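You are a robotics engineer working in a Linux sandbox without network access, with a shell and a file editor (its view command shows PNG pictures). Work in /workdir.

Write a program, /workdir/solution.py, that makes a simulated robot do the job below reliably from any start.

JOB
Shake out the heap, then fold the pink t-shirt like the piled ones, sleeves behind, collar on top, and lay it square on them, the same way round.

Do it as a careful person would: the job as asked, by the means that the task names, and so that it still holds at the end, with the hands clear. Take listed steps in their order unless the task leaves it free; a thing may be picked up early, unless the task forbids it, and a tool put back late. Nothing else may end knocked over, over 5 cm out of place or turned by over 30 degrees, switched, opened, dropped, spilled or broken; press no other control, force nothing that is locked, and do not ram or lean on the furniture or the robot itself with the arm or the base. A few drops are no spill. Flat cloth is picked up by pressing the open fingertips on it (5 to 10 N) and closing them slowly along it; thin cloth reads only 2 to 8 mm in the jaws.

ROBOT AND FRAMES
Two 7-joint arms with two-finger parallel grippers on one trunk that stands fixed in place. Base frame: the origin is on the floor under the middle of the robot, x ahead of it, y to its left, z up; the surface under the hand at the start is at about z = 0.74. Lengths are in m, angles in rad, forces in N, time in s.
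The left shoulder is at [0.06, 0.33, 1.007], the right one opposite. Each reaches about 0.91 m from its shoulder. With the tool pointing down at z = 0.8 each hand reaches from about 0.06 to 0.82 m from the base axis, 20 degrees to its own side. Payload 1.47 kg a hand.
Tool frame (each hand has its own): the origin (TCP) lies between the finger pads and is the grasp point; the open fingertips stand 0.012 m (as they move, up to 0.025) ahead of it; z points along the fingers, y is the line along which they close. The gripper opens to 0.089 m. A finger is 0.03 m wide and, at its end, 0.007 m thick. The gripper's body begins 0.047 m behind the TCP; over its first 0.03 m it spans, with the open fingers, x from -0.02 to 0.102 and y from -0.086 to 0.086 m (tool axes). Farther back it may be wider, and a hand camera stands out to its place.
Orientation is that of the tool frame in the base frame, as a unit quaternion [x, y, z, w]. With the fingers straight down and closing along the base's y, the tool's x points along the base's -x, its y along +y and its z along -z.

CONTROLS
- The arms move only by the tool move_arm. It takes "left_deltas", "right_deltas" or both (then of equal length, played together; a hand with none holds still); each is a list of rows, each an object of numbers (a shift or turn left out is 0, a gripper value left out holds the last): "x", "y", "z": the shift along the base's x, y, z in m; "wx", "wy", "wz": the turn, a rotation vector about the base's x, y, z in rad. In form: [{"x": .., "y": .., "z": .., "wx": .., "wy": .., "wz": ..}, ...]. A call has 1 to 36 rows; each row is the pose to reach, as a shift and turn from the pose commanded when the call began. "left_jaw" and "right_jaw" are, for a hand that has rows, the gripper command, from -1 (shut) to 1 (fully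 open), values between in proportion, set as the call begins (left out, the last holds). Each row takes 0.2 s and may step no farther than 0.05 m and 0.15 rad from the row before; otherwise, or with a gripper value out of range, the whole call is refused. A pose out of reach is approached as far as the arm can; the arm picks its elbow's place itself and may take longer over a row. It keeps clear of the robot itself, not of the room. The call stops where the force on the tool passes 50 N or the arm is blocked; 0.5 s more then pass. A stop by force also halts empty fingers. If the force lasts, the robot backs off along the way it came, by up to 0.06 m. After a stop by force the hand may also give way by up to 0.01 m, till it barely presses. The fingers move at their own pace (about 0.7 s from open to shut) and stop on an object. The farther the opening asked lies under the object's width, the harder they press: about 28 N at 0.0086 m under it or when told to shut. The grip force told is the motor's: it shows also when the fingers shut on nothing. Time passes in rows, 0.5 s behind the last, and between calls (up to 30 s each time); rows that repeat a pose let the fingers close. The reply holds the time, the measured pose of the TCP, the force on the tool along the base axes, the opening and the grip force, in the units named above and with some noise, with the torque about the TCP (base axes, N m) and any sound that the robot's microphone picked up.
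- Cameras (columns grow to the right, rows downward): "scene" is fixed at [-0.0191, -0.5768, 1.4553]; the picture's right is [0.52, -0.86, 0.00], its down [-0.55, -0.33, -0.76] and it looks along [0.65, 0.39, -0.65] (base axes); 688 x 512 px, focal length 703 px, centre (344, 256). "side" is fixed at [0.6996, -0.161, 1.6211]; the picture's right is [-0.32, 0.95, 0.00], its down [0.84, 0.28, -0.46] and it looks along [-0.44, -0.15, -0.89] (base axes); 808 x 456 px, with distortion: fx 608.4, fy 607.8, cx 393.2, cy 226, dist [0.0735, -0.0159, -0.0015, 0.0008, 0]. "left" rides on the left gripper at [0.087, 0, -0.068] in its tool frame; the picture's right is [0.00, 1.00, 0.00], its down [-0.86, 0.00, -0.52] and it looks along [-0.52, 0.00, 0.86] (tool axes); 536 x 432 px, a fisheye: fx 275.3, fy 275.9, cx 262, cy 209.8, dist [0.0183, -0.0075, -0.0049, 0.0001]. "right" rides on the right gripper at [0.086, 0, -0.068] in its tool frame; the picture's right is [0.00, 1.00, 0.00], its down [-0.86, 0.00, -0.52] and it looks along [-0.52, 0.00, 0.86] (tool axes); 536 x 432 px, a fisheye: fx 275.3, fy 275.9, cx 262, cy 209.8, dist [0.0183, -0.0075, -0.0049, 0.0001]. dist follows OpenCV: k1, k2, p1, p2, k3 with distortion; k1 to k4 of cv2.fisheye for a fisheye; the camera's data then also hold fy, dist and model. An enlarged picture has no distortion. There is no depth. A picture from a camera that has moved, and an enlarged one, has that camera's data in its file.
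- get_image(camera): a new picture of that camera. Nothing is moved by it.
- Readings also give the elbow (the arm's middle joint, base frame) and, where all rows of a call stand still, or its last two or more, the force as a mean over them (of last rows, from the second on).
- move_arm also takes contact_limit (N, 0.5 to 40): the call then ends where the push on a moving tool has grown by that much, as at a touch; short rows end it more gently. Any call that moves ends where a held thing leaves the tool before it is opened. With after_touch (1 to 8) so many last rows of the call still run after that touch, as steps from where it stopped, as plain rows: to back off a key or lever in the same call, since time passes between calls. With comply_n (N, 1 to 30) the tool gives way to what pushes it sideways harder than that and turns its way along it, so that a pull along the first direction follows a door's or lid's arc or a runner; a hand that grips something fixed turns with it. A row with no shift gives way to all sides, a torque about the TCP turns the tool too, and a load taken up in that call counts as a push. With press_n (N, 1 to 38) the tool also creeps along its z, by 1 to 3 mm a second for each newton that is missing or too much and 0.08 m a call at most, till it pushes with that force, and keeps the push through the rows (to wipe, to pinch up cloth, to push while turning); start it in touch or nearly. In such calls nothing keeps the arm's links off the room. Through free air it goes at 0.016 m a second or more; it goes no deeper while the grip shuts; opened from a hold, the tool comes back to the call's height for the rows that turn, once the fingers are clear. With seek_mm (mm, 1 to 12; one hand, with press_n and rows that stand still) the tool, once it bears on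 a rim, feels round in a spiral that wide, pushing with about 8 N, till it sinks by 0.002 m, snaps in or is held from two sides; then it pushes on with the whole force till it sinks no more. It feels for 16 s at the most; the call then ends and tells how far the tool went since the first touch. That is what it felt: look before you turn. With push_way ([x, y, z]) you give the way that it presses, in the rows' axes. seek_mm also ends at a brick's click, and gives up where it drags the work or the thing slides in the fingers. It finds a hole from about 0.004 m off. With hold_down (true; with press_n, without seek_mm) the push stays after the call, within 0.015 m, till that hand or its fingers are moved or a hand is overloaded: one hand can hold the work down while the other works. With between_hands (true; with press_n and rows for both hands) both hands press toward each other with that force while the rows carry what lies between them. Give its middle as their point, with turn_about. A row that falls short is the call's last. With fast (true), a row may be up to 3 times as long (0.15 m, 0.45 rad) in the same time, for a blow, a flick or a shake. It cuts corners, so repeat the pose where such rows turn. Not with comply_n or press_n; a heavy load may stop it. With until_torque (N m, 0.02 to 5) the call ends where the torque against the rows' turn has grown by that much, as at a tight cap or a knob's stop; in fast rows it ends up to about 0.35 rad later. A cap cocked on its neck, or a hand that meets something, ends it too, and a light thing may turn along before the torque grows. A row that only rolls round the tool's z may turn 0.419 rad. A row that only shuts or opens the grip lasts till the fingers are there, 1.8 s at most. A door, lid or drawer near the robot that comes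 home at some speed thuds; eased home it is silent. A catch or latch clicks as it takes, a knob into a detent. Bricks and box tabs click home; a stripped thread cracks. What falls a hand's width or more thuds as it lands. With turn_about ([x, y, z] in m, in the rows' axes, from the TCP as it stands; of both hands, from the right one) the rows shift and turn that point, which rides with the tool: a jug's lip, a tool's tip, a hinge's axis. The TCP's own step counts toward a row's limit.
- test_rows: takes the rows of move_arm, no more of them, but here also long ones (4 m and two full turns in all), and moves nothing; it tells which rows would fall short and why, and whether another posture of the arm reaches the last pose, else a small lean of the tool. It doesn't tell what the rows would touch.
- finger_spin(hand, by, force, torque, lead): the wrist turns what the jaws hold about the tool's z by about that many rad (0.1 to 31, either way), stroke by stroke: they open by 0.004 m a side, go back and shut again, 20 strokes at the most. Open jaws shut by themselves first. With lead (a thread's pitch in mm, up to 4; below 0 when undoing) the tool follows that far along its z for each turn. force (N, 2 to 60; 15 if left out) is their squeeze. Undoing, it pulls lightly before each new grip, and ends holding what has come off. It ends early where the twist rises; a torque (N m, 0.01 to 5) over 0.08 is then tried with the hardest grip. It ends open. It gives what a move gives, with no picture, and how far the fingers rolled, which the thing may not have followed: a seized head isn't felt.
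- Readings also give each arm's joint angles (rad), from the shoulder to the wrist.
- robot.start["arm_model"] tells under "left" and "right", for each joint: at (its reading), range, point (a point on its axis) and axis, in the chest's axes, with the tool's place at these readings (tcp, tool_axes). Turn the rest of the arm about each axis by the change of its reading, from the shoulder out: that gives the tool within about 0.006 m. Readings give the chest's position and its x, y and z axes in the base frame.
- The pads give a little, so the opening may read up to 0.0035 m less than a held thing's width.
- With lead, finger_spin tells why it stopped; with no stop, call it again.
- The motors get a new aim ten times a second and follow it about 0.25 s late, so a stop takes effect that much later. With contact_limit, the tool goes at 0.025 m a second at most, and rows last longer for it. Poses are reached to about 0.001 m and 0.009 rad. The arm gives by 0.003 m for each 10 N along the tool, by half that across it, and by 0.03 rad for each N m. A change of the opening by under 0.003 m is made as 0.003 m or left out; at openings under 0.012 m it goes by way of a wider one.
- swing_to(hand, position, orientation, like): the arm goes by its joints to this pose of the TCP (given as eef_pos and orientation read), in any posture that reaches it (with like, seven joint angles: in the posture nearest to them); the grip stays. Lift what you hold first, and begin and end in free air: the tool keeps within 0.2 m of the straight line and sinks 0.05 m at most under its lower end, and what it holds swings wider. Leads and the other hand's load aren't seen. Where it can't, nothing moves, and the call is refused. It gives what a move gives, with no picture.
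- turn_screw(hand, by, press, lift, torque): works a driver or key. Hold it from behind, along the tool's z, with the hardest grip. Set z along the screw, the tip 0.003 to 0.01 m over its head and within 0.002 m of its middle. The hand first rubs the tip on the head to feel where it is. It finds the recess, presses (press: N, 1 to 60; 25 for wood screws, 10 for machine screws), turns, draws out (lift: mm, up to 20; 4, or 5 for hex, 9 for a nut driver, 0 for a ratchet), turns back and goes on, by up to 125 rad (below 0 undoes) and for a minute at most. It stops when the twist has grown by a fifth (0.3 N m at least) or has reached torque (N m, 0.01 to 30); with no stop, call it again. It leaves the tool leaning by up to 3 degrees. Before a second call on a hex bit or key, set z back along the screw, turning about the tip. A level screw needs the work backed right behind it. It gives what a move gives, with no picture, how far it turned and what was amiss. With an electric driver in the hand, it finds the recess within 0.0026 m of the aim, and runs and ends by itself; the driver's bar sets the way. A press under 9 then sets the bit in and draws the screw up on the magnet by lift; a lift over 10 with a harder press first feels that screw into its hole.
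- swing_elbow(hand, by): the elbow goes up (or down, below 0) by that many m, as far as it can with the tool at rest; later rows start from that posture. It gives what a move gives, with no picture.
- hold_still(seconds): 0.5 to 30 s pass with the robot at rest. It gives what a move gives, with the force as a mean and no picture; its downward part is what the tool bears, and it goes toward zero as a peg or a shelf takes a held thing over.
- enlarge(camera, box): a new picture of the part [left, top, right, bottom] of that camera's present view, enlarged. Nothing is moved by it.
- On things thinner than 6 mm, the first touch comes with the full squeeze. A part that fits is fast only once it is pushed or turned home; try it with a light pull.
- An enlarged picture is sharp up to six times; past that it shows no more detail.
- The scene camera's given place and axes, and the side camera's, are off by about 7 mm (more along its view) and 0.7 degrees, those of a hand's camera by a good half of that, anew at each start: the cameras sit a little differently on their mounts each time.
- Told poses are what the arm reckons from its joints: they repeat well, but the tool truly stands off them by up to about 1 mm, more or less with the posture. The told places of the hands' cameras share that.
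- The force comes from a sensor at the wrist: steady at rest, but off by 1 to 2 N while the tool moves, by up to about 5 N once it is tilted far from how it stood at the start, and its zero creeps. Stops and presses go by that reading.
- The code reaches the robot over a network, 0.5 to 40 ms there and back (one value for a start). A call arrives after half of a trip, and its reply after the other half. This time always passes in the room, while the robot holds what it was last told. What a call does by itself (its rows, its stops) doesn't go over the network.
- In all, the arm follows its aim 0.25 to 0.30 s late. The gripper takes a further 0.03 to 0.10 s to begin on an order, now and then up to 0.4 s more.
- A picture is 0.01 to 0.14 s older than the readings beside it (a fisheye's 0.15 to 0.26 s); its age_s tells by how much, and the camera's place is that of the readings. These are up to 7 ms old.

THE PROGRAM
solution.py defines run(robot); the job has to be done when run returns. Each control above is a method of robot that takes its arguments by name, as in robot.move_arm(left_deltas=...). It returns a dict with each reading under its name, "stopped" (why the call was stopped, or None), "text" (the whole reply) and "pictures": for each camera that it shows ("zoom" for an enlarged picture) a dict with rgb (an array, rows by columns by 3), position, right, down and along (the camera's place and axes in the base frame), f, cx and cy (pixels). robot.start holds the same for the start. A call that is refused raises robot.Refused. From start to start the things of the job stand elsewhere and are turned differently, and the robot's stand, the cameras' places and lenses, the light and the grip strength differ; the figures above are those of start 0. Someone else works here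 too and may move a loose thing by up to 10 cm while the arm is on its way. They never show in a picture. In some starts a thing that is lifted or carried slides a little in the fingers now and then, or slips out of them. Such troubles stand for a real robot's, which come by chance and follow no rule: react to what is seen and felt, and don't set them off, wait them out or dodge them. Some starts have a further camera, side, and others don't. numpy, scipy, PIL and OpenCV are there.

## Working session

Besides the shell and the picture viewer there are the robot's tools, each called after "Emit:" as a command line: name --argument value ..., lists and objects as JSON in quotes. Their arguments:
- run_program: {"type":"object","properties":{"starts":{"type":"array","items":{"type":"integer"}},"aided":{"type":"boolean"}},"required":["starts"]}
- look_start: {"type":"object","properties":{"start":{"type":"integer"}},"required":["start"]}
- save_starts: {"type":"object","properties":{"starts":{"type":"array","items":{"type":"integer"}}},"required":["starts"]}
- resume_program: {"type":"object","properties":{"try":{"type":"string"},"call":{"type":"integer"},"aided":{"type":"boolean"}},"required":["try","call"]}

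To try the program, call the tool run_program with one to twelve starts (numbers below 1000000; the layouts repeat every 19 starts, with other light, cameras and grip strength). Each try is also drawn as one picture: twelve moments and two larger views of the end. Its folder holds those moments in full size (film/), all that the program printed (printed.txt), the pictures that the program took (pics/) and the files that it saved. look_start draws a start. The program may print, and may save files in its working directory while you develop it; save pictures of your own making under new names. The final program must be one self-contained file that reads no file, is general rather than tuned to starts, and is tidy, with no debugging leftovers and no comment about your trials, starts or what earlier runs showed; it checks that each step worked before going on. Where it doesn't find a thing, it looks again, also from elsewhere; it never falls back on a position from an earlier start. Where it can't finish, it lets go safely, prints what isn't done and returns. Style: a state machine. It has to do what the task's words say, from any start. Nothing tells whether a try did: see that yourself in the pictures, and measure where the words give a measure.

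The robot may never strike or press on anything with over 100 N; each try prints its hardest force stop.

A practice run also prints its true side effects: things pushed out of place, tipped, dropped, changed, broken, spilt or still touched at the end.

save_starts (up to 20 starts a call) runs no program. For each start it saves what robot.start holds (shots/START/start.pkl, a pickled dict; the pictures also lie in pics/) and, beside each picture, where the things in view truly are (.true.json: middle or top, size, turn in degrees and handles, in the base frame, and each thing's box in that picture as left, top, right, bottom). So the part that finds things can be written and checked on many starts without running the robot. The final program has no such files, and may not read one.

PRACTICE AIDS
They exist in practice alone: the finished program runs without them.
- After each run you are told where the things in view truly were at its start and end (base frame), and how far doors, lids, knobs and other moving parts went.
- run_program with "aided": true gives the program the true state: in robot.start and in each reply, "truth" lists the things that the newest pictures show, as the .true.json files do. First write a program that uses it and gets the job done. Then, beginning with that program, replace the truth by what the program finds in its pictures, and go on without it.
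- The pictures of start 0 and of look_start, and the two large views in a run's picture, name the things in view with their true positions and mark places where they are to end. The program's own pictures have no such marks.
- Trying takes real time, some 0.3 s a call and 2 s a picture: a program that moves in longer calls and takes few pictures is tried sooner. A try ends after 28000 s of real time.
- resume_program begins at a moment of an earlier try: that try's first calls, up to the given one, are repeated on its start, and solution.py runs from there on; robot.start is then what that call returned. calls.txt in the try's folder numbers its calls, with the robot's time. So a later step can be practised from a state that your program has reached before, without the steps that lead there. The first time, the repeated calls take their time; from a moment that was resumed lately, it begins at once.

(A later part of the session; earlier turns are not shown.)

```bash
cd /workdir; sed -n 520,1010p final.py
```

```text
        gaps, goal = dict.fromkeys(goal, gap), {**parks, **goal}
        ways = [[goal]] + [[{hand: goal[hand]}, goal] for hand in HANDS]
        ways += [[{hand: parks[hand]}, {OTHER[hand]: goal[OTHER[hand]]}, goal] for hand in HANDS] + [[parks, goal]]
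        for back, way in itertools.product(range(len(self.trail) + 1), ways):
            way = self.trail[:back] + way
            if self.prepare(way):
                self.move(*way, step=0.09, turn=0.3, rest=rest, gaps=gaps, fast=True)
                self.trail = []
                return
        raise Trouble("the arms block each other's way")

    def take(self, plans, gap=0.035, slack=0.01, force=7, least=0.0):
        """Pinches the cloth by the first plan that the arms can follow. Returns the rest of that plan.

        A pinch that reads less than least has missed some layers and is made again.
        """
        for _, (above, pinch, *way) in plans[:5]:
            self.travel(above, gap)
            if self.prepare([pinch, *way]):
                break
        else:
            raise Trouble("the arms cannot follow any plan")
        pile, top = self.room.pile, TABLE_Z + self.room.pile_height
        for pose in pinch.values():
            if pile.distance(pose[:2]) < 0.04:
                slack = max(slack, top + 0.012 - pose[2])
        for attempt in range(3):
            if attempt:
                self.release(backed(pinch, slack + 0.03), gap=gap)
            self.move(backed(pinch, slack), step=0.03)
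            self.stay(pinch, 2 + round(slack / 0.0032), press_n=force + attempt)
            self.stay(pinch, gaps=dict.fromkeys(pinch, 0), press_n=force + attempt)
            if min(map(self.gap, pinch)) >= least:
                break
        self.misses += 1
        self.check_hold(pinch)
        self.misses = 0
        return way

    def check_hold(self, hands):
        if not all(self.holds(hand) for hand in hands):
            raise Trouble("a hand holds no cloth")

    def carry(self, *stations, **options):
        self.move(*stations, **options)
        high = [station for station in stations if min(pose[2] for pose in station.values()) > TABLE_Z + 0.11]
        self.trail = high[::-1] + self.trail
        self.check_hold(stations[-1])

    def shake(self, high, count):
        """Flicks the hanging cloth down and up."""
        low = raised(high, -0.08)
        self.play(self.table_of([low, low, high, high] * count)[1:], list(high), fast=True)
        self.check_hold(high)

    def release(self, *exits, gap=0.028):
        self.stay(exits[0], gaps=dict.fromkeys(exits[0], gap))
        self.move(*exits)


# ---------------------------------------------------------------- seeing

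def project(camera, points):
    """Pixels of the points in a pinhole or fisheye picture, and which of them it shows."""
    rays = points - np.asarray(camera["position"])
    x, y, z = (rays @ np.asarray(camera[axis]) for axis in ("right", "down", "along"))
    off = np.hypot(x, y) + 1e-12
    angle = np.arctan2(off, z)
    if camera.get("model") == "fisheye":
        radius = angle * np.polyval([*camera["dist"][::-1], 1], angle ** 2)
    else:
        radius = np.tan(np.minimum(angle, 1.4))
    column = camera["cx"] + camera["f"] * radius * x / off
    row = camera["cy"] + camera.get("fy", camera["f"]) * radius * y / off
    rows, columns = camera["rgb"].shape[:2]
    shown = (angle < 1.1) & (column > 1) & (column < columns - 2) & (row > 1) & (row < rows - 2)
    return column.astype("f4"), row.astype("f4"), shown


def disc(radius):
    return cv2.getStructuringElement(cv2.MORPH_ELLIPSE, (2 * radius + 1,) * 2)


class TopView:
    """A picture redrawn as seen from straight above on a level plane; columns along x, rows along y."""

    def __init__(self, camera, middle, half, height=0.004, cell=0.0015):
        self.camera, self.cell, self.origin = camera, cell, np.asarray(middle) - half
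        x, y = (np.arange(a, b, cell) for a, b in zip(self.origin, np.asarray(middle) + half))
        self.points = np.stack(np.meshgrid(x, y), -1)
        level = np.full(self.points.shape[:2], TABLE_Z + height)
        column, row, self.shown = project(camera, np.dstack([self.points, level]))
        self.rgb = cv2.remap(np.ascontiguousarray(camera["rgb"]), column, row, cv2.INTER_CUBIC)
        self.log = np.log(cv2.GaussianBlur(self.rgb, (0, 0), 0.8).astype("f4") + 4)
        red, blue = self.log[..., 0] - self.log[..., 1], self.log[..., 2] - self.log[..., 1]
        self.pink = self.shown & (red + blue > 0.36) & (blue > -0.12) & (red - blue > 0.04) & (self.rgb[..., 0] > 35)
        self.teal = self.shown & (red < -0.15) & (blue > -0.3) & (self.rgb[..., 1] > 25)

    def pixels(self, length):
        return max(round(length / self.cell), 1)

    def patch(self, colour, least=0.006):
        """The largest piece of that colour with its holes filled, or None if there is no garment."""
        mask = cv2.morphologyEx(colour.astype("u1"), cv2.MORPH_OPEN, disc(self.pixels(0.003)))
        count, labels, stats, _ = cv2.connectedComponentsWithStats(mask)
        if count < 2 or stats[1:, 4].max() * self.cell ** 2 < least:
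            return None
        joined = cv2.morphologyEx((labels == 1 + np.argmax(stats[1:, 4])).astype("u1"), cv2.MORPH_CLOSE,
                                  disc(self.pixels(0.004)))
        return Patch(self, ndimage.binary_fill_holes(joined))

    def side_edge(self):
        """The y of the table's side, and the x at which that side ends toward the robot; or None."""
        things = ndimage.binary_dilation(self.pink | self.teal, iterations=self.pixels(0.05))
        x, y = self.points[0, :, 0], self.points[:, 0, 1]
        usable = ndimage.binary_erosion(self.shown, iterations=4) & ~things & (x > 0.42)
        usable[np.abs(y - y.mean()) > 0.72] = False
        colour = np.dstack([self.log[..., 1], 3 * (self.log[..., 2] - self.log[..., 1])])
        fine, coarse = (ndimage.gaussian_filter1d(colour, width, axis=0, order=1) for width in (1.0, 3.0))
        sharp = np.minimum(np.linalg.norm(fine - coarse, axis=2), 0.06)
        profile = ndimage.uniform_filter1d((sharp * usable).sum(1) / np.maximum(usable.sum(1), self.pixels(0.2)), 5)
        if profile.max() < 0.02:
            return None
        edge = y[np.argmax(profile)]
        hue = self.log[..., 2] - self.log[..., 0]
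        low, high = (np.median(hue[np.abs(y - edge - by) < 0.015], axis=0) for by in (-0.045, 0.045))
        contrast = ndimage.median_filter(np.abs(high - low), 5)
        weak = (contrast < 0.4 * np.median(contrast[(x > 0.45) & (x < 0.7)])) & (x < 0.5)
        return edge, x[weak].max() if weak.any() else x[0]


class Patch:
    """A garment in a top view: its points, its outline and its print."""

    def __init__(self, view, mask):
        self.view, self.mask = view, mask
        self.points = view.points[mask]
        self.middle = self.points.mean(0)
        self.area = len(self.points) * view.cell ** 2
        outlines, _ = cv2.findContours(mask.astype("u1"), cv2.RETR_EXTERNAL, cv2.CHAIN_APPROX_NONE)
        self.outline = view.origin + view.cell * max(outlines, key=len)[:, 0]
        self.whole = not (ndimage.binary_dilation(mask, iterations=3) & ~ndimage.binary_erosion(view.shown)).any()
        self.depth = ndimage.distance_transform_edt(mask) * view.cell

    def star(self):
        """The middle of the printed star and the heading of one of its points, or None."""
        hue = self.view.log[..., 0] - self.view.log[..., 1]
        plain = np.median(hue[self.mask])
        printed = (hue / plain < 0.6) & (self.depth > 0.008)
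        filled = ndimage.binary_fill_holes(cv2.morphologyEx(printed.astype("u1"), cv2.MORPH_CLOSE,
                                                            disc(self.view.pixels(0.005))))
        count, labels, stats, _ = cv2.connectedComponentsWithStats(filled.astype("u1"))
        if count < 2 or stats[1:, 4].max() * self.view.cell ** 2 < 0.0015:
            return None
        points = self.view.points[labels == 1 + np.argmax(stats[1:, 4])]
        rays = (points - points.mean(0)) @ [1, 1j]
        return points.mean(0), np.angle((rays ** 5 / (np.abs(rays) + 1e-9) ** 3).sum()) / 5

    def box(self, way):
        """The rectangle round the garment, along the way."""
        s, t = self.outline @ way, self.outline @ across(way)
        return Box((s.max() + s.min()) / 2 * way + (t.max() + t.min()) / 2 * across(way), way, np.ptp(s), np.ptp(t))

    def folded_box(self):
        """The box of a folded shirt, its way toward the collar as the star's top point is; or None."""
        star = self.star()
        if star is None:
            return None
        angle = math.radians(cv2.minAreaRect(self.outline.astype("f4"))[2])
        boxes = [self.box(unit(angle + k * np.pi / 2)) for k in range(4)]
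        box = max(boxes, key=lambda box: math.cos(5 * (heading(box.way) - star[1])) + 20 * (box.length - box.width))
        return self.box(self.midline(box, np.linspace(-0.38, 0.3, 11) * box.length).way)

    def tips(self):
        """The corners that stand out from the middle; far and blunt ones, like a sleeve's end, first."""
        far = np.linalg.norm(self.outline - self.middle, axis=1)
        peaks = self.outline[far == ndimage.maximum_filter1d(far, self.view.pixels(0.12), mode="wrap")]
        filled = [(np.linalg.norm(self.points - tip, axis=1) < 0.025).sum() * self.view.cell ** 2 for tip in peaks]
        return peaks[np.argsort(-np.linalg.norm(peaks - self.middle, axis=1) - 100 * np.array(filled))]

    def inward(self, tip):
        """The way from the tip into the garment."""
        return normed(self.points[np.linalg.norm(self.points - tip, axis=1) < 0.045].mean(0) - tip)

    def sides(self, frame, stations):
        """The t of the garment's right and left edge at each s of the frame."""
        s, t = frame.local(self.points)
        slices = [t[np.abs(s - station) < 0.004] for station in stations]
        return np.array([(part.min(), part.max()) if len(part) else (0, 0) for part in slices]).T

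    def midline(self, frame, stations):
        """The frame set on the line that runs midway between the garment's sides at those stations."""
        slope, offset = np.polyfit(stations, self.sides(frame, stations).mean(0), 1)
        return Box(frame.at(0, offset), unit(heading(frame.way) + math.atan(slope)), 0, 0)

    def ends(self, frame, line):
        """The s at which the garment begins and ends along a line of the frame."""
        s, t = frame.local(self.points)
        s = s[np.abs(t - line) < 0.008]
        if len(s) == 0:
            raise Trouble("the shirt is not where it was")
        return s.min(), s.max()

    def seam(self, near):
        """How dark a stitched line shows just inside the outline, among the near points."""
        depth, light = self.depth[self.mask][near], self.view.log[..., 0][self.mask][near]
        bins = np.round(depth / self.view.cell).astype(int)
        profile = np.bincount(bins, light) / np.maximum(np.bincount(bins), 1)
        first, last, flank = (self.view.pixels(length) for length in (0.009, 0.022, 0.006))
        if len(profile) <= last + flank:
            return 0.0
        return max(min(profile[k - flank:k].max(), profile[k:k + flank + 1].max()) - profile[k]
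                   for k in range(first, last + 1))

    def hems(self):
        """Straight edges as long as the hem with the body square behind them: (seam, corners), the best first."""
        hull = cv2.convexHull(self.outline.astype("f4"))[:, 0]
        found = []
        for angle in np.radians(np.arange(0, 360, 2)):
            inward = unit(angle)
            depth = self.outline @ inward - (hull @ inward).min()
            along = self.outline @ across(inward)
            edge = along[depth < 0.014]
            if not 0.25 < np.ptp(edge) < 0.34 or np.diff(np.sort(edge)).max() > 0.03:
                continue
            corners = self.outline[[np.argmin(depth + along), np.argmin(depth - along)]]
            frame = Box(corners.mean(0), -across(normed(corners[1] - corners[0])), 0, norm(corners[1] - corners[0]))
            right, left = self.sides(frame, (0.04, 0.08, 0.12))
            if (0.25 < frame.width < 0.335 and np.abs(np.r_[left, -right] - frame.width / 2).max() < 0.045
                    and all(norm(frame.middle - other.middle) > 0.05 for _, other in found)):
                s, t = frame.local(self.points)
                found.append((self.seam((s < 0.04) & (np.abs(t) < frame.width / 2 - 0.04)), frame))
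        return sorted(found, key=lambda hem: -hem[0])

    def hem(self):
        """A frame at the middle of the hem that points into the shirt, if a stitched one lies straight; or None."""
        return next((frame for seam, frame in self.hems() if seam > 0.04), None)

    def front(self):
        """If the shirt lies face up at full length, its front bare: a frame at its star that points to the collar."""
        star = self.star()
        if star is None:
            return None
        frames = [Box(star[0], unit(star[1] + k * 2 * np.pi / 5), 0, 0) for k in range(5)]
        frame = min(frames, key=lambda frame: self.ends(frame, 0)[0])
        for _ in range(2):
            frame.way = self.midline(frame, np.linspace(-0.26, -0.07, 9)).way
        s, t = frame.local(self.points)
        for line in (-0.065, 0.065):
            along = s[np.abs(t - line) < 0.01]
            if len(along) == 0 or along.min() > -0.27 or along.max() < 0.105 or np.ptp(along) < 0.405:
                return None
        return frame if self.creased(Box(frame.at(-0.11), frame.way, 0.3, 0.15)) < 0.08 else None

    def creased(self, box):
        """The length of the dark lines in the box, the print left out."""
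        shade = cv2.morphologyEx(self.view.log[..., 0], cv2.MORPH_BLACKHAT, disc(self.view.pixels(0.006)))
        star = self.star()
        plain = self.mask & (self.depth > 0.01) & (box.distance(self.view.points) == 0)
        if star:
            plain &= np.linalg.norm(self.view.points - star[0], axis=2) > 0.066
        count, _, stats, _ = cv2.connectedComponentsWithStats((plain & (shade > 0.11)).astype("u1"))
        lengths = np.hypot(stats[1:, 2], stats[1:, 3]) * self.view.cell
        return lengths[lengths > 0.02].sum()


# ---------------------------------------------------------------- tracks

SHIRT_LENGTH, BODY_WIDTH, SHIRT_SPAN = 0.44, 0.32, 0.46
STRIP_INSET = 0.0115        # the strip's edges lie this far inside the pile's, as it opens while it hangs
UNROLL = 0.012              # the first side fold rolls outward by this much while the second is made
SECOND_FOLD = (-0.015, 0.002)             # the second is pinched off the wanted edge by this line in s
FOLD_DRIFT = 0.003          # and both come to lie this far to the left of where they are pinched
END_SHIFT = 0.017           # the cross fold is let go this far inside the pile's edge
GRIP = 0.049                # and is pinched this far from the middle on both sides, over the flaps
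SLACK, STRETCH = 0.005, 0.013             # each hand yields while it hangs, and draws it smooth as it lands
STACK_TILTS = (0.3, 0.0, -0.2)            # how the fingers may lean, tips toward the collar, to let it go
# How the fingers may lean, along their way and aside: to slide the bare pile, to slide it without touching
# the shirt on top, and to reach behind a far pile.
BARE_LEANS = [(0, 0), (-0.1, 0), (-0.2, 0), (-0.3, 0)]
LOADED_LEANS = [(0.15, 0), (0.05, 0)]
FAR_LEANS = [(along, aside) for along in (-0.1, -0.3) for aside in (0.2, -0.2, 0.4, -0.4)]
ARCS = [(side, length, turn) for side in np.arange(4) * np.pi / 2 for length in np.arange(0.01, 0.62, 0.015)
        for turn in np.arange(-0.7, 0.71, 0.07) if abs(turn) <= length / 0.35]


def pair_tracks(points, path, spin):
    """Two tracks about a path of (middle, height, turn) or (middle, height, turn, lean)."""
    half = (points[0] - points[1]) / 2
    return [[pose_at(middle + side * norm(half) * unit(heading(half) + turn), height, spin + turn, *lean)
             for middle, height, turn, *lean in path] for side in (1, -1)]


def line_track(point, inward, spin, height, end, way, length):
    """One point is lifted till all hangs from it, and drawn down along the way to the end."""
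    start = end - length * way
    over = (point + 0.1 * inward + start) / 2
    path = [(point, height + 0.003), (point + 0.04 * inward, 0.18), (point + 0.1 * inward, 0.36), (over, 0.56),
            (start, 0.51), (end - 0.55 * length * way, 0.25), (end - 0.15 * length * way, 0.05), (end, 0.015),
            (end, 0.1)]
    return [pose_at(at, rise, spin) for at, rise in path]


def sleeve_tracks(points, spin, end):
    """Two ends are lifted, turned across the robot's front and drawn away from it till their middle is at end."""
    middle, ahead = points.mean(0), unit(0)
    turn = wrap(2 * (np.pi / 2 - heading(points[0] - points[1]))) / 2
    path = [(middle, 0.003, 0), (middle, 0.12, 0), (end - 0.2 * ahead, 0.44, turn), (end - 0.38 * ahead, 0.37, turn),
            (end - 0.2 * ahead, 0.17, turn), (end - 0.06 * ahead, 0.04, turn), (end, 0.012, turn), (end, 0.1, turn)]
    return pair_tracks(points, path, spin)


def lay_tracks(points, outward, end, way):
    """Two points of the hem are lifted till the shirt hangs, and drawn along the way till their middle is at end.

    The hem leads, so the same face stays up as outward is turned onto the way.
    """
    middle, hang, turn = points.mean(0), SHIRT_LENGTH - 0.02, wrap(heading(way) - heading(outward))
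    first, start = middle - 0.15 * outward, end - (hang + 0.04) * way
    path = [(middle, 0.003, 0), (middle - 0.04 * outward, 0.12, 0), (first, 0.33, 0), (first, hang + 0.09, 0)]
    path += [(first + (start - first) * k, hang + 0.05 - 0.04 * k, turn * k) for k in (0.33, 0.67, 1)]
    path += [(end - 0.27 * way, 0.22, turn), (end - 0.08 * way, 0.04, turn), (end, 0.012, turn), (end, 0.1, turn)]
    return pair_tracks(points, path, heading(points[0] - points[1]) + np.pi / 2)


def tuck_tracks(points, inward):
    """Two points of a fold line rise till the flap hangs free, and come down so that it trails under."""
    middle, top, lean = points.mean(0), 0.165, 0.4 * inward
    path = [(0, 0.003, 0), (0.06 * top, 0.4 * top, 0), (0.3 * top, 0.78 * top, 0), (0.72 * top, top, 0),
            (0.62 * top, 0.8 * top, 0), (0.22 * top, 0.42 * top, 0.5), (-0.005, 0.03, 1), (-0.016, 0.012, 1),
            (-0.03, 0.03, 1), (-0.035, 0.1, 1)]
    return pair_tracks(points, [(middle + by * inward, height, 0, k * lean) for by, height, k in path],
                       heading(inward) + np.pi / 2)


def stack_tracks(points, way, pile, height, tilt):
    """The strip is lifted by its cross fold and drawn over the pile from the collar's end, the hem underneath.

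    The hands stand close, so they lean apart, the cameras outward.
    """
    middle, turn = points.mean(0), wrap(heading(pile.way) - heading(way))
    end, hang, lean = pile.at(END_SHIFT - pile.length / 2), pile.length, tilt * pile.way
    start, top = end + (hang + 0.01) * pile.way, height + hang + 0.03
    path = [(middle, 0.003, 0), (middle, 0.1, 0), (middle, top, 0), ((middle + start) / 2, top, turn / 2),
            (start, top, turn), (start, top - 0.05, turn),
            (end + 0.5 * hang * pile.way, height + 0.45 * hang, turn, lean / 2),
            (end + 0.025 * pile.way, height + 0.035, turn, lean), (end, height + 0.018, turn, lean),
            (end - 0.015 * pile.way, height + 0.036, turn, lean), (end - 0.015 * pile.way, height + 0.07, turn, lean),
            (end + 0.03 * pile.way, height + 0.13, turn, lean)]
    left, right = np.array(pair_tracks(points, path, heading(across(way))))
    apart = (left - right)[:, :2] / norm(points[0] - points[1])
    outward = np.array([0] + [-SLACK] * 7 + [STRETCH] * 3 + [0.04])[:, None]
    for track, side, lean in ((left, 1, 0.25), (right, -1, 0.15)):
        track[:, :2] += side * outward * apart
        track[:, 3:5] -= side * lean * apart
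    right[:, 5] += np.pi
    return left, right


def push_track(pile, side, length, turn, lean):
    """The fingers set down behind the pile, slide it along an arc and draw back."""
    behind = (pile.length if abs(math.cos(side)) > 0.5 else pile.width) / 2 + FINGER_WIDTH / 2
    track = []
    for k, extra in [(0, 0.022), *((k, 0) for k in np.linspace(0, 1, 9)), (1, 0.015)]:
        box = pile.slid(side, k * length, k * turn)
        way = heading(pile.way) + side + k * turn
        track.append(pose_at(box.middle - (behind + extra) * unit(way), 0.0, way,
                             lean[0] * unit(way) + lean[1] * across(unit(way))))
    return np.array(track)


def push_way(room, pile, arc, leans):
    """The right hand's track for that arc, or None if hand or pile would not keep to the table and in reach."""
    side, length, turn = arc
    if not all(room.on_table(pile.slid(side, k * length, k * turn).corners(), -0.025) for k in (0.5, 1)):
        return None
    for lean in leans:
        options = []
        for flip in (np.pi, 0):
            try:
                track, cost = wound("right", push_track(pile, *arc, lean) + [0, 0, 0, 0, 0, flip])
            except Trouble:
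                continue
            if room.on_table(track[:, :2], 0.02) and room.fit("right", track, False)[0].all():
                options.append((cost + 0.3 * (flip == 0), track))
        if options:
            return best_first(options)[0][1]
    return None


def push_plan(room, pile, cost, leans, suits=lambda end, arc: True):
    """The cheapest arc along which the right hand can slide the pile: its track, and the pile at its end."""
    ranked = sorted((cost(pile.slid(*arc)) + 0.02 * arc[1] + 0.02 * abs(arc[2]), arc) for arc in ARCS)
    for price, arc in ranked:
        track = push_way(room, pile, arc, leans) if price < np.inf else None
        if track is not None and suits(pile.slid(*arc), arc):
            return track, pile.slid(*arc)
    raise Trouble("the pile cannot be slid that way")


def loading_cost(room, pile):
    """How awkward it is for the arms to lay a packet on a pile that stands there."""
    room = copy.copy(room)
    room.pile = pile
    tracks = stack_tracks(np.array([pile.at(0, GRIP), pile.at(0, -GRIP)]), pile.way, pile, room.pile_height, STACK_TILTS[0])
    try:
        left, right = (wound(hand, track[4::2])[0] for hand, track in zip(HANDS, tracks))
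        return room.settle_way([dict(zip(HANDS, poses)) for poses in zip(left, right)])[1]
    except Trouble:
        return np.inf


# ---------------------------------------------------------------- the job

State = enum.Enum("State", "SURVEY ASSESS DRAW_OUT SHAKE_OUT SPREAD FOLD_SIDE FETCH_PILE STACK CHECK RETURN_PILE DONE")
MOST_VISITS = {State.SURVEY: 4, State.ASSESS: 100, State.SHAKE_OUT: 35, State.STACK: 8}
MOST_PACKETS = 5            # so many times the shirt may be folded onto the pile till it lies neatly
SPARE = 0.003               # all but the last two times it must be this far within the limits
FOLD_STATIONS = np.linspace(-0.27, 0.08, 15)


class Job:
    """Each state's method does one step and returns the next state."""

    def __init__(self, robot):
        self.room = Room()
        self.arms = Arms(robot, self.room)
        self.visits = collections.Counter()
        self.home = None            # where the pile belongs
        self.fetched = False        # whether the pile has been slid away from there
        self.dock = None            # where it is to stand while it is loaded
        self.places = None          # where the shirt may be spread, the best first
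        self.packet = None          # the box of the shirt, once it lies neatly on the pile
        self.fault = None           # what was not neat about it at the last check
        self.expected = None        # where to look for the shirt first
        self.cloth = None           # the shirt as it was last seen
        self.shaken = False
        self.flat = False           # whether it has been spread by its hem and since then only been folded
        self.shakes = 0             # shakes since the shirt was last drawn out
        self.spreads = 0            # spreads since it was last shaken
        self.packets = 0            # how often it has been folded onto the pile
        self.inset = STRIP_INSET    # corrected after each packet that is taken off again
        self.held = None            # the ends of the last shake

    def run(self):
        state = State.SURVEY
        while state is not State.DONE:
            self.visits[state] += 1
            if self.visits[state] > MOST_VISITS.get(state, 20):
                return self.give_up(state)
            try:
                state = getattr(self, state.name.lower())()
            except Trouble as trouble:
                print(f"{state.name}: {trouble}")
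                self.let_go()
                state = State.ASSESS if self.home else State.SURVEY
        print(f"Not done: the pink t-shirt lies on the pile, but {self.fault}." if self.fault
              else "The pink t-shirt lies folded on the pile.")

    # ------------------------------------------------------------ looking

    def wide_view(self, hand, y, height=0.004):
        """A top view of the table round y from the hand's whole picture."""
        self.arms.travel({hand: pose_at((0.4, y), 0.46, lean=(0.35, 0))}, gap=0, rest=2)
        picture = self.arms.call("get_image", camera=hand)["pictures"][hand]
        return TopView(picture, (0.55, y), np.array([0.45, 0.8]), height, 0.003)

    def close_view(self, point, distance):
        """An enlarged picture from the right hand's camera above the point, or slantwise if that is out of reach."""
        point = np.array([max(point[0], 0.37), max(point[1], self.room.right + 0.14)])
        outward = unit(bearing("right", point))
        for slant in np.arange(0, 0.75, 0.05):
            pose = pose_at(point - distance * math.sin(slant) * outward, distance * math.cos(slant),
                           lean=slant * outward + [0.25, 0])
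            pose = shifted(pose, -rotation_of(pose).apply(CAMERA))
            if self.room.fit("right", pose[None])[0][0]:
                break
        self.arms.travel({"right": pose}, rest=2)
        return self.arms.call("enlarge", camera="right", box=[110, 0, 420, 252])["pictures"]["zoom"]

    def find(self, colour, guess, height, distance):
        """The garment of that colour, seen whole from above: at the guess, or wherever a wider look shows it."""
        places = [max(-0.5, self.room.right + 0.25), 0.15]
        for _ in range(5):
            if guess is None:
                view = self.wide_view("right", places[0], height)
                places.reverse()
            else:
                view = TopView(self.close_view(guess, distance), guess, 0.42, height)
            patch = view.patch(getattr(view, colour))
            if patch and patch.whole and guess is not None:
```

```bash
cd /workdir; sed -n 1010,1483p final.py
```

```text
            if patch and patch.whole and guess is not None:
                return patch
            guess = patch and patch.box(unit(0)).middle
            distance = min(distance + 0.05, 0.66)
        raise Trouble(f"no {colour} shirt is seen whole")

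    def find_cloth(self):
        self.cloth = self.find("pink", self.expected, 0.004, 0.57)
        self.expected = self.cloth.box(unit(0)).middle
        return self.cloth

    def find_pile(self, guess):
        """Measures the bare pile. Its rounded rim shows a little less than it is."""
        box = self.find("teal", guess, self.room.pile_height - 0.005, 0.45).folded_box()
        if box is None:
            raise Trouble("the pile's print is not seen")
        self.room.pile = Box(box.middle, box.way, box.length + 0.01, box.width + 0.008)
        return self.room.pile

    def watch_pile(self):
        """Measures the pile again. If someone has moved it, it belongs where it stands now."""
        before, pile = self.room.pile, self.find_pile(self.room.pile.middle)
        if math.hypot(pile.length - before.length, pile.width - before.width) > 0.015:
            self.room.pile = before         # a part of it is hidden
        elif pile.offset_from(before) > 0.025 and not self.fetched:
            self.choose_dock()

    def find_packet(self, guess):
        return self.find("pink", guess, self.room.pile_height + 0.018, 0.45)

    def pile_under(self, packet):
        """The pile's box, shifted as far as it takes to hold all of the pile that shows beside the shirt."""
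        pile = self.room.pile
        view = TopView(packet.view.camera, pile.middle, 0.25, self.room.pile_height - 0.005)
        bare = view.patch(view.teal, 0.0003)
        if bare is None:
            return pile
        shifts = [max(places.max() - size / 2, 0) + min(places.min() + size / 2, 0)
                  for places, size in zip(pile.local(bare.points), (pile.length, pile.width))]
        return Box(pile.at(*shifts), pile.way, pile.length, pile.width)

    def feel_down(self, pose, to):
        """Lowers the right hand from the pose till it touches; returns the pose there."""
        self.arms.move({"right": pose}, step=0.03)
        if not self.arms.move({"right": np.r_[pose[:2], to, pose[3:]]}, step=0.003, contact_limit=4):
            raise Trouble("the hand touched nothing")
        return self.arms.pose("right")

    # ------------------------------------------------------------ planning

    def dock_plan(self, pile, strip=None, pulls=3):
        """The pushes that take the pile to where both hands work well over it, as (track, the pile at its end).

        A pile that the hand cannot get behind is first pulled nearer.
        """
        room = self.room
        if loading_cost(room, pile) < (0.3 if self.fetched else 0.11):
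            return []

        def cost(box):
            (x, y), angle = box.middle, heading(box.way)
            if not (-0.36 < y < min(room.left - 0.43, -0.1) and abs(angle) < 0.45) or (strip and box.gap_to(strip) < 0.02):
                return np.inf
            reach = max(distance_from("left", box.middle) - 0.755, 0)
            return abs(y + 0.25) + 3 * reach + 0.7 * max(0.44 - x, 0) + 0.2 * abs(angle + 0.08)

        def suits(end, arc):
            side, length, turn = arc
            askew = Box(end.middle, unit(heading(end.way) + 0.07), end.length, end.width)
            return (push_way(room, end, (side + np.pi, length, -turn), LOADED_LEANS) is not None
                    and loading_cost(room, askew) < 0.25)

        try:
            return [push_plan(room, pile, cost, BARE_LEANS, suits)]
        except Trouble:
            if pulls == 0:
                raise
        nearer = distance_from("right", pile.middle) - 0.04
        pull = push_plan(room, pile, lambda box: max(distance_from("right", box.middle), nearer)
                         + norm(box.way - pile.way), FAR_LEANS)
        return [pull, *self.dock_plan(pull[1], strip, pulls - 1)]

    def choose_dock(self):
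        """Takes the pile's present place for its own, and picks where it is to be loaded."""
        pushes = self.dock_plan(self.room.pile)
        self.home, self.dock, self.places = self.room.pile, pushes[-1][1] if pushes else self.room.pile, None

    def can_fold_at(self, middle, way):
        """Whether a shirt there points about as the pile will, and leaves room for it once it is a strip."""
        return (-0.35 < heading(way) < 0.6
                and Box(middle, way, SHIRT_LENGTH, self.dock.width).gap_to(self.dock) > 0.025)

    def work_places(self):
        """Where the spread shirt may lie, as (cost, box); places where it can be folded first."""
        room, places = self.room, []
        for angle, y, spare in itertools.product(np.radians(np.arange(-180, 180, 10)), np.arange(-0.2, 0.24, 0.02),
                                                 (0.003, 0.025)):
            way = unit(angle)
            x = max(room.near + spare, 0.25) + SHIRT_LENGTH / 2 * abs(way[0]) + 0.14 * way[1] ** 2 + 0.08 * abs(way[1])
            box = Box((x, y), way, SHIRT_LENGTH, BODY_WIDTH)
            sleeves = Box(box.at(0.1), way, 0.14, SHIRT_SPAN)
            if (room.on_table(box.corners(), -0.02) and box.corners()[:, 1].max() < room.left
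                    and min(box.gap_to(room.pile), sleeves.gap_to(room.pile) + 0.02) > 0.035):
                cost = 0.3 * (1 - way[0]) + 0.15 * (spare < 0.01) + 0.2 * abs(y - self.dock.middle[1] - 0.3)
                foldable = -0.2 < angle < 0.4 and self.can_fold_at(box.at(0, -0.015), way)
                places.append((cost + (self.folding_cost(box) if foldable else 3.5), box))
        return best_first(places)

    def folding_cost(self, box):
        """How awkward the side folds are for the arms if the shirt lands there a little askew."""
        cost = 0
        for side in (1, -1):
            askew = Box(box.middle, unit(heading(box.way) - side * 0.06), box.length, box.width)
            points = np.array([askew.at(s, side * 0.08) for s in (-0.2, 0.18)])
            plans = self.room.plans([track[:8:3] for track in tuck_tracks(points, -side * across(askew.way))])
            cost += plans[0][0] if plans else 1.5
        return cost

    def lay_plans(self, points, outward):
        """Plans for laying the shirt at the best places, held at those points of its hem."""
        self.places = self.places or self.work_places()
        found, tried = [], collections.Counter()
        for cost, box in self.places:
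            angle = round(heading(box.way), 2)
            tried[angle] += 1
            if found and cost > found[0][0] + 0.1 or len(found) == 4:
                break
            if tried[angle] <= 3:
                plans = self.room.plans(lay_tracks(points, outward, box.at(-0.2), -box.way))
                found = best_first(found + [(cost + 0.3 * price + 5 * max(price - 0.9, 0), plan)
                                            for price, plan in plans[:1]])
        return found

    def overhangs(self, frame):
        """By how much the shirt's left (1) and right (-1) edges lie outside the wanted strip, along its length."""
        right, left = self.cloth.sides(frame, FOLD_STATIONS)
        half = self.room.pile.width / 2 - self.inset
        return {1: left - half, -1: -right - half}

    def side_to_fold(self, frame):
        """Which side of the shirt is to be folded, 1 for the left, -1 the right or 0; None if one is too narrow."""
        over = self.overhangs(frame)
        if min(over[1].min(), over[-1].min()) < -0.036:
            return None
        side = max(over, key=lambda side: over[side].max())
        return side if over[side].max() > 0.03 or (over[1] + over[-1]).max() > 0.026 else 0

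    def grip_near(self, wish):
        """The nearest point to the wish where both fingers find cloth on one level; farther in after a miss."""
        room, cloth, pile = self.room, self.cloth, self.room.pile
        top = Box(pile.middle, pile.way, pile.length - 0.04, pile.width - 0.04)
        astride = (pile.distance(cloth.points) < 0.042) & (top.distance(cloth.points) > 0)
        shallow = cloth.depth[cloth.mask] < 0.004 + 0.008 * min(self.arms.misses, 3)
        poor = astride | shallow | (cloth.points[:, 0] < room.near + 0.012)
        return cloth.points[np.argmin(np.linalg.norm(cloth.points - wish, axis=1) + poor)]

    def corner_to_lift(self):
        """The left sleeve, if it can be told: drawn out by that, the shirt comes to lie face up. Else a far corner."""
        cloth, hem = self.cloth, self.cloth.hem()
        box = cloth.folded_box() if self.flat else None
        if self.arms.misses > 2 or not (self.shaken and (hem or box)):
            tips = cloth.tips()
            return tips[self.arms.misses // 3 % len(tips)]
        far = hem.at(0.29, 0.3 if cloth.star() else -0.3) if hem else box.at(box.length / 2 + 0.1, 0.3)
        return cloth.outline[np.argmin(np.linalg.norm(cloth.outline - far, axis=1))]

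    def ends_to_shake(self):
        """Two corners about as far apart as the sleeves, other than the two that were held last."""
        tips = self.cloth.tips()[:5]
        pairs = [np.array(pair) for pair in itertools.combinations(tips, 2) if norm(pair[0] - pair[1]) > 0.33]
        if self.held is not None:
            pairs = [pair for pair in pairs
                     if np.linalg.norm(pair[:, None] - self.held, axis=2).min(1).max() > 0.1]
        return max(pairs, key=lambda pair: norm(pair[0] - pair[1]), default=None)

    def middle_y(self, half):
        """The y nearest to the robot's middle with half a width of free table on both sides."""
        return min(max(self.room.pile.corners()[:, 1].max() + half, 0), self.room.left - 0.27)

    # ------------------------------------------------------------ states

    def survey(self):
        """Finds the table's edges and the pile, and feels how high that is."""
        room, y = self.room, min(self.arms.pose("right")[1], -0.3)
        for _ in range(3):
            room.right = y - 0.2
            view = self.wide_view("right", y, 0.0)
            edge, pile = view.side_edge(), view.patch(view.teal)
            if edge and y - 0.7 < edge[0] < y:
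                break
            y = pile.middle[1] + 0.05 if pile and pile.middle[1] < y - 0.1 else y + 0.08
        else:
            raise Trouble("the table's right edge is not seen")
        room.right, room.near = edge[0], max(edge[1], 0.18)
        heap = view.patch(view.pink)
        self.expected = heap and heap.middle
        edge = self.wide_view("left", 0.3, 0.0).side_edge()
        if edge is None or edge[0] < room.right + 0.8:
            raise Trouble("the table's left edge is not seen")
        room.left = edge[0]
        spot = pile.middle if pile else self.find("teal", None, 0.04, 0.45).middle
        above, _ = room.settle({"right": pose_at(spot, 0.15, bearing("right", spot))})
        self.arms.travel(above, gap=0)
        room.pile_height = self.feel_down(raised(above, -0.06)["right"], TABLE_Z)[2] - TABLE_Z
        self.arms.move(above)
        if self.find_pile(spot).distance(spot) > 0 or room.pile_height < 0.01:
            raise Trouble("the pile was not under the hand")
        self.choose_dock()
        return State.ASSESS

    def assess(self):
        """Looks at the shirt and picks the step that it needs."""
        cloth = self.find_cloth()
        gaps = self.room.pile.distance(cloth.points)
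        if np.mean(gaps == 0) > 0.6 and self.shaken:
            return State.CHECK
        self.packet = None
        if np.mean(gaps == 0) > 0.1:
            return State.DRAW_OUT
        frame = cloth.front() if self.flat else None
        if frame:
            side = self.side_to_fold(frame)
            if side == 0:
                return State.FETCH_PILE
            if side and (not cloth.hems() or self.can_fold_at(frame.at(-0.08), frame.way)):
                return State.FOLD_SIDE
        if self.fetched:
            return State.RETURN_PILE if gaps.min() > 0.07 else State.DRAW_OUT
        hem = cloth.hem()
        if hem and self.shaken:
            face_down = cloth.star() is None and np.ptp(hem.local(cloth.points)[0]) > 0.41
            if face_down and self.flat:
                return State.DRAW_OUT
            if self.spreads < 3:
                return State.SPREAD
        if self.shakes < 3 and self.visits[State.DRAW_OUT] and not self.flat and self.ends_to_shake() is not None:
            return State.SHAKE_OUT
        return State.DRAW_OUT

    def draw_out(self):
        """Lifts the heap by one corner, shakes it and draws it out into a line beside the pile."""
        room, tip = self.room, self.corner_to_lift()
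        inward = self.cloth.inward(tip)
        point = self.grip_near(tip + 0.02 * inward)
        height = room.pile_height * (room.pile.distance(point) < 0.02)
        end, line, length = np.array([max(0.42, room.near + 0.2), self.middle_y(0.3) + 0.21]), unit(np.pi / 2), 0.5
        if end[1] - 0.47 < room.pile.corners()[:, 1].max():
            end, line, length = np.array([max(0.28, room.near + 0.05), min(room.left - 0.12, 0.2)]), unit(np.pi), 0.42
        plans = [(cost + 4 * short, plan) for short in (0, 0.15) for spin in heading(inward) + np.array([0, np.pi / 2])
                 for cost, plan in room.plans([line_track(point, inward, spin, height, end - short * line, line, length)])]
        way = self.arms.take(best_first(plans), slack=0.03)
        self.flat = False
        self.arms.carry(*way[:3])
        self.arms.shake(way[2], 1)
        self.expected, self.shakes, self.held = middle_of(way[-1]) - 0.21 * line, 0, None
        self.arms.carry(*way[3:-1])
        self.arms.release(way[-1])
        return State.ASSESS

    def shake_out(self):
        """Takes both ends, stretches and shakes the shirt between them and lays it down hem first."""
        self.shakes, self.spreads, self.flat = self.shakes + 1, 0, False
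        points = np.array([self.grip_near(tip + 0.02 * self.cloth.inward(tip)) for tip in self.ends_to_shake()])
        end = np.array([max(0.66, self.room.near + 0.41), self.middle_y(0.27)])
        line = heading(points[0] - points[1])
        plans = [plan for spin in (0, np.pi / 2) for plan in self.room.plans(sleeve_tracks(points, line + spin, end))]
        way = self.arms.take(best_first(plans), slack=0.02)
        self.expected = end - [0.17, 0]
        self.arms.carry(*way[:2])

        def apart(station, by):
            return {hand: shifted(station[hand], (0, side * by / 2, 0)) for hand, side in zip(HANDS, (1, -1))}

        span = way[1]["left"][1] - way[1]["right"][1]
        self.arms.move(apart(way[1], max(0.5 - span, 0.01)), step=0.005, contact_limit=4)
        more = self.arms.pose("left")[1] - self.arms.pose("right")[1] - span - 0.015
        way, _ = self.room.settle_way([apart(station, more) for station in way[1:]])
        self.arms.carry(way[0])
        self.arms.shake(way[0], 2)
        self.arms.carry(*way[1:-1])
        self.arms.release(way[-1])
        self.shaken, self.held = True, np.array([way[-1][hand][:2] for hand in HANDS])
        return State.ASSESS

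    def spread(self):
        """Takes the hem by its corners, shakes the shirt and lays it out flat where it can be folded."""
        self.spreads, self.flat = self.spreads + 1, False
        self.watch_pile()
        hem = self.cloth.hem()
        points = np.array([self.grip_near(hem.at(0.018, side * (hem.width / 2 - 0.018))) for side in (1, -1)])
        way = self.arms.take(self.lay_plans(points, -hem.way))
        self.expected = middle_of(way[-4])
        self.arms.carry(*way[:3])
        self.arms.shake(way[2], 1)
        self.arms.carry(*way[3:-1])
        self.arms.release(way[-1])
        self.flat, self.held = True, None
        return State.ASSESS

    def fold_side(self):
        """Folds one side with its sleeve behind the body."""
        frame = self.cloth.front()
        side = self.side_to_fold(frame)
        other = self.overhangs(frame)[-side]
        line = np.array([0, self.room.pile.width / 2 - self.inset - side * FOLD_DRIFT])
        if other.max() > 0.03:
            line[1] -= UNROLL
        else:
            line += SECOND_FOLD - np.polyfit(FOLD_STATIONS, other + UNROLL, 1) / 2
        first, last = self.cloth.ends(frame, side * line[1])
        first += max(self.room.near - frame.at(first, side * line[1])[0], 0)
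        inset = 0.021 + 0.008 * min(self.arms.misses, 3)
        points = np.array([frame.at(s, side * np.polyval(line, s)) for s in (first + inset, last - inset)])
        way = self.arms.take(self.room.plans(tuck_tracks(points, -side * across(frame.way))))
        self.arms.carry(*way[:3], step=0.035)
        self.arms.carry(*way[3:-2], step=0.025)
        self.arms.release(*way[-2:], gap=0.025)
        return State.ASSESS

    def push(self, track):
        """Slides the pile along the track with the fingers just above the table: open, unless they lean aside."""
        level = abs(track[0, 3:5] @ across(unit(track[0, 5]))) < 0.01
        above, _ = self.room.settle({"right": shifted(track[0], (0, 0, 0.12))})
        self.arms.travel(above, FULL_GAP if level else 0)
        if not self.arms.prepare([{"right": shifted(pose, (0, 0, 0.02))} for pose in track]):
            raise Trouble("the arm cannot follow the push")
        touch = self.feel_down(shifted(track[0], (0, 0, 0.06)), TABLE_Z - 0.03)
        if touch[2] > TABLE_Z + (0.005 if level else 0.015):
            raise Trouble("the fingers met something above the table")
        stations = [{"right": np.r_[pose[:2], touch[2] + 0.0025, pose[3:]]} for pose in track]
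        self.arms.move(*stations[:2], step=0.008)
        self.arms.move(*stations[2:-1], step=0.018, rest=2)
        self.arms.move(stations[-1], self.room.settle(raised(stations[-1], 0.13))[0])

    def fetch_pile(self):
        """Slides the pile into the reach of both hands, if it lies beyond."""
        strip = self.cloth.box(self.cloth.front().way)
        self.watch_pile()
        try:
            pushes = self.dock_plan(self.room.pile, strip)
        except Trouble:
            print("The shirt lies in the pile's way.")
            return State.DRAW_OUT
        if not pushes:
            return State.STACK
        (track, end), self.fetched = pushes[0], True
        try:
            self.push(track)
        finally:
            self.find_pile(end.middle)
        return State.STACK if loading_cost(self.room, self.room.pile) < 0.3 else State.ASSESS

    def stack(self):
        """Folds the strip across as it is lifted, and lays it on the pile."""
        cloth, pile = self.find_cloth(), self.room.pile
        front = cloth.front()
        if front is None:
            raise Trouble("the strip has come apart")
        frame = cloth.midline(front, FOLD_STATIONS)
        fold = frame.local(cloth.outline)[0].max() - pile.length
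        (right,), (left,) = cloth.sides(frame, [fold])
        points = np.array([frame.at(fold, (right + left) / 2 + t) for t in (GRIP, -GRIP)])
        tracks = [stack_tracks(points, frame.way, pile, self.room.pile_height, tilt) for tilt in STACK_TILTS]
        plans = [*filter(None, (self.room.plan(HANDS, pair) for pair in tracks)), *self.room.plans(tracks[1])]
        way = self.arms.take(plans, 0.04, force=9, least=0.0046)
        self.arms.carry(*way[:2], step=0.035)
        self.expected = pile.middle
        self.arms.carry(*way[2:4], step=0.03, turn=0.1, rest=3)
        self.arms.carry(*way[4:-3], step=0.025)
        self.arms.release(*way[-3:], gap=0.025)
        self.packets += 1
        return State.CHECK

    def misfit(self, packet):
        """By how much the packet's edges miss the pile's: collar, fold, left, right; above 0 where it sticks out."""
        pile = self.room.pile
        s, t = pile.local(packet.outline)
        return np.array([s.max(), -s.min(), t.max(), -t.min()]) - np.repeat([pile.length, pile.width], 2) / 2

    def fault_of(self, packet, spare):
        """What keeps the shirt on the pile from being neat with so much to spare, or None."""
        pile, box, misfit = self.room.pile, packet.folded_box(), self.misfit(packet)
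        if box is None or box.way @ pile.way < math.cos(0.2):
            return "its print does not show the way that the pile's does"
        if np.abs(np.r_[misfit, misfit.reshape(2, 2).sum(1)]).max() > 0.025 - spare:
            return "it does not fit the pile's edges"
        s, t = box.local(packet.star()[0])
        if abs(t) > 0.019 - spare or box.length / 2 - s < 0.11:
            return "its collar does not show in the middle"
        sides = np.abs(packet.sides(box, np.linspace(-0.085, 0.075, 17)))
        if np.median(sides.sum(0)) < pile.width - 0.025 + spare:
            return "it is too narrow"
        if max(misfit.max(), *(sides.max(1) - np.median(sides, axis=1))) > 0.015 - spare:
            return "a part of it sticks out"
        if packet.area / (box.length * box.width) < 0.82 + 10 * spare:
            return "it is not square"
        if packet.creased(Box(box.at(-0.04), box.way, 0.14, box.width)) > 0.08:
            return "it is not smooth"
        return None

    def check(self):
        """Judges the shirt on the pile. One that is not neat is taken off and begun again, while tries are left."""
        spare = SPARE if self.packet is None and self.packets < MOST_PACKETS - 1 else 0
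        self.cloth, self.packet = self.find_packet(self.room.pile.middle), None
        self.room.pile = self.pile_under(self.cloth)
        self.fault = self.fault_of(self.cloth, spare)
        if self.fault and self.packets < MOST_PACKETS:
            print(f"The shirt is taken off the pile again: {self.fault}.")
            too_wide = self.misfit(self.cloth)[2:].sum()
            self.inset += too_wide / 5 if abs(too_wide) < 0.035 else 0
            return State.DRAW_OUT
        self.packet = self.cloth.folded_box() or self.room.pile
        return State.RETURN_PILE if self.fetched else State.DONE

    def return_pile(self):
        """Slides the pile toward its own place. Under the shirt it is followed by the shirt's outline."""
        if not self.packet:
            self.watch_pile()
        pile = self.room.pile
        track, end = push_plan(self.room, pile, self.home.offset_from, LOADED_LEANS + ([] if self.packet else BARE_LEANS))
        try:
            self.push(track)
        finally:
            if self.packet:
                self.expected, after = end.middle, self.find_packet(end.middle).folded_box()
                self.room.pile = pile.carried(self.packet, after) if after else end
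            else:
                self.find_pile(end.middle)
        pile, leeway = self.room.pile, min(0.02 + 0.005 * self.visits[State.RETURN_PILE], 0.04)
        self.fetched = norm(pile.middle - self.home.middle) > leeway or pile.way @ self.home.way < math.cos(10 * leeway)
        return State.CHECK if self.packet else State.ASSESS

    # ------------------------------------------------------------ ending

    def let_go(self):
        """Lowers what the hands hold to just above the pile's height, opens them and lifts them clear."""
        arms, floor = self.arms, TABLE_Z + self.room.pile_height + 0.05

        def lower():
            if any(map(arms.holds, HANDS)):
                shut = {hand: np.r_[pose[:2], min(pose[2], floor), pose[3:]]
                        for hand, pose in arms.poses().items() if arms.gap(hand) < 0.02}
                arms.move(self.room.settle(shut)[0])

        def part():
            arms.stay(HANDS, 3, gaps={hand: max(arms.gap(hand), 0.04) for hand in HANDS})

        def lift():
            low = {hand: np.r_[pose[:2], floor + 0.05, pose[3:]] for hand, pose in arms.poses().items()
                   if pose[2] < floor + 0.04}
            if low:
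                arms.move(self.room.settle(low)[0])

        for step in (lower, part, lift):
            try:
                step()
            except Trouble as trouble:
                print(f"While letting go: {trouble}")

    def give_up(self, state):
        """Puts the pile back if it can, and tells what is not done."""
        try:
            if self.fetched:
                self.return_pile()
        except Trouble as trouble:
            print(f"While putting the pile back: {trouble}")
        self.let_go()
        print(f"Not done: {state.name} failed too often.",
              "" if self.packet else "The pink t-shirt does not lie neatly on the pile.",
              "The pile is not back in its place." if self.fetched else "")


def run(robot):
    Job(robot).run()
```

```bash
cd /workdir; awk 'length>120{print FILENAME":"FNR": "$0}' arms.py see.py tracks.py job.py
```

```text
arms.py:312:     turns = np.linalg.norm(np.diff(stations[..., 3:], axis=0), axis=2) * (1 + 0.3 * np.hypot(*stations[..., 3:5].T).max())
tracks.py:142:     tracks = stack_tracks(np.array([pile.at(0, GRIP), pile.at(0, -GRIP)]), pile.way, pile, room.pile_height, STACK_TILTS[0])
job.py:144:             if not (-0.36 < y < min(room.left - 0.43, -0.1) and abs(angle) < 0.45) or (strip and box.gap_to(strip) < 0.02):
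job.py:332:                  for cost, plan in room.plans([line_track(point, inward, spin, height, end - short * line, line, length)])]
job.py:502:         track, end = push_plan(self.room, pile, self.home.offset_from, LOADED_LEANS + ([] if self.packet else BARE_LEANS))
```

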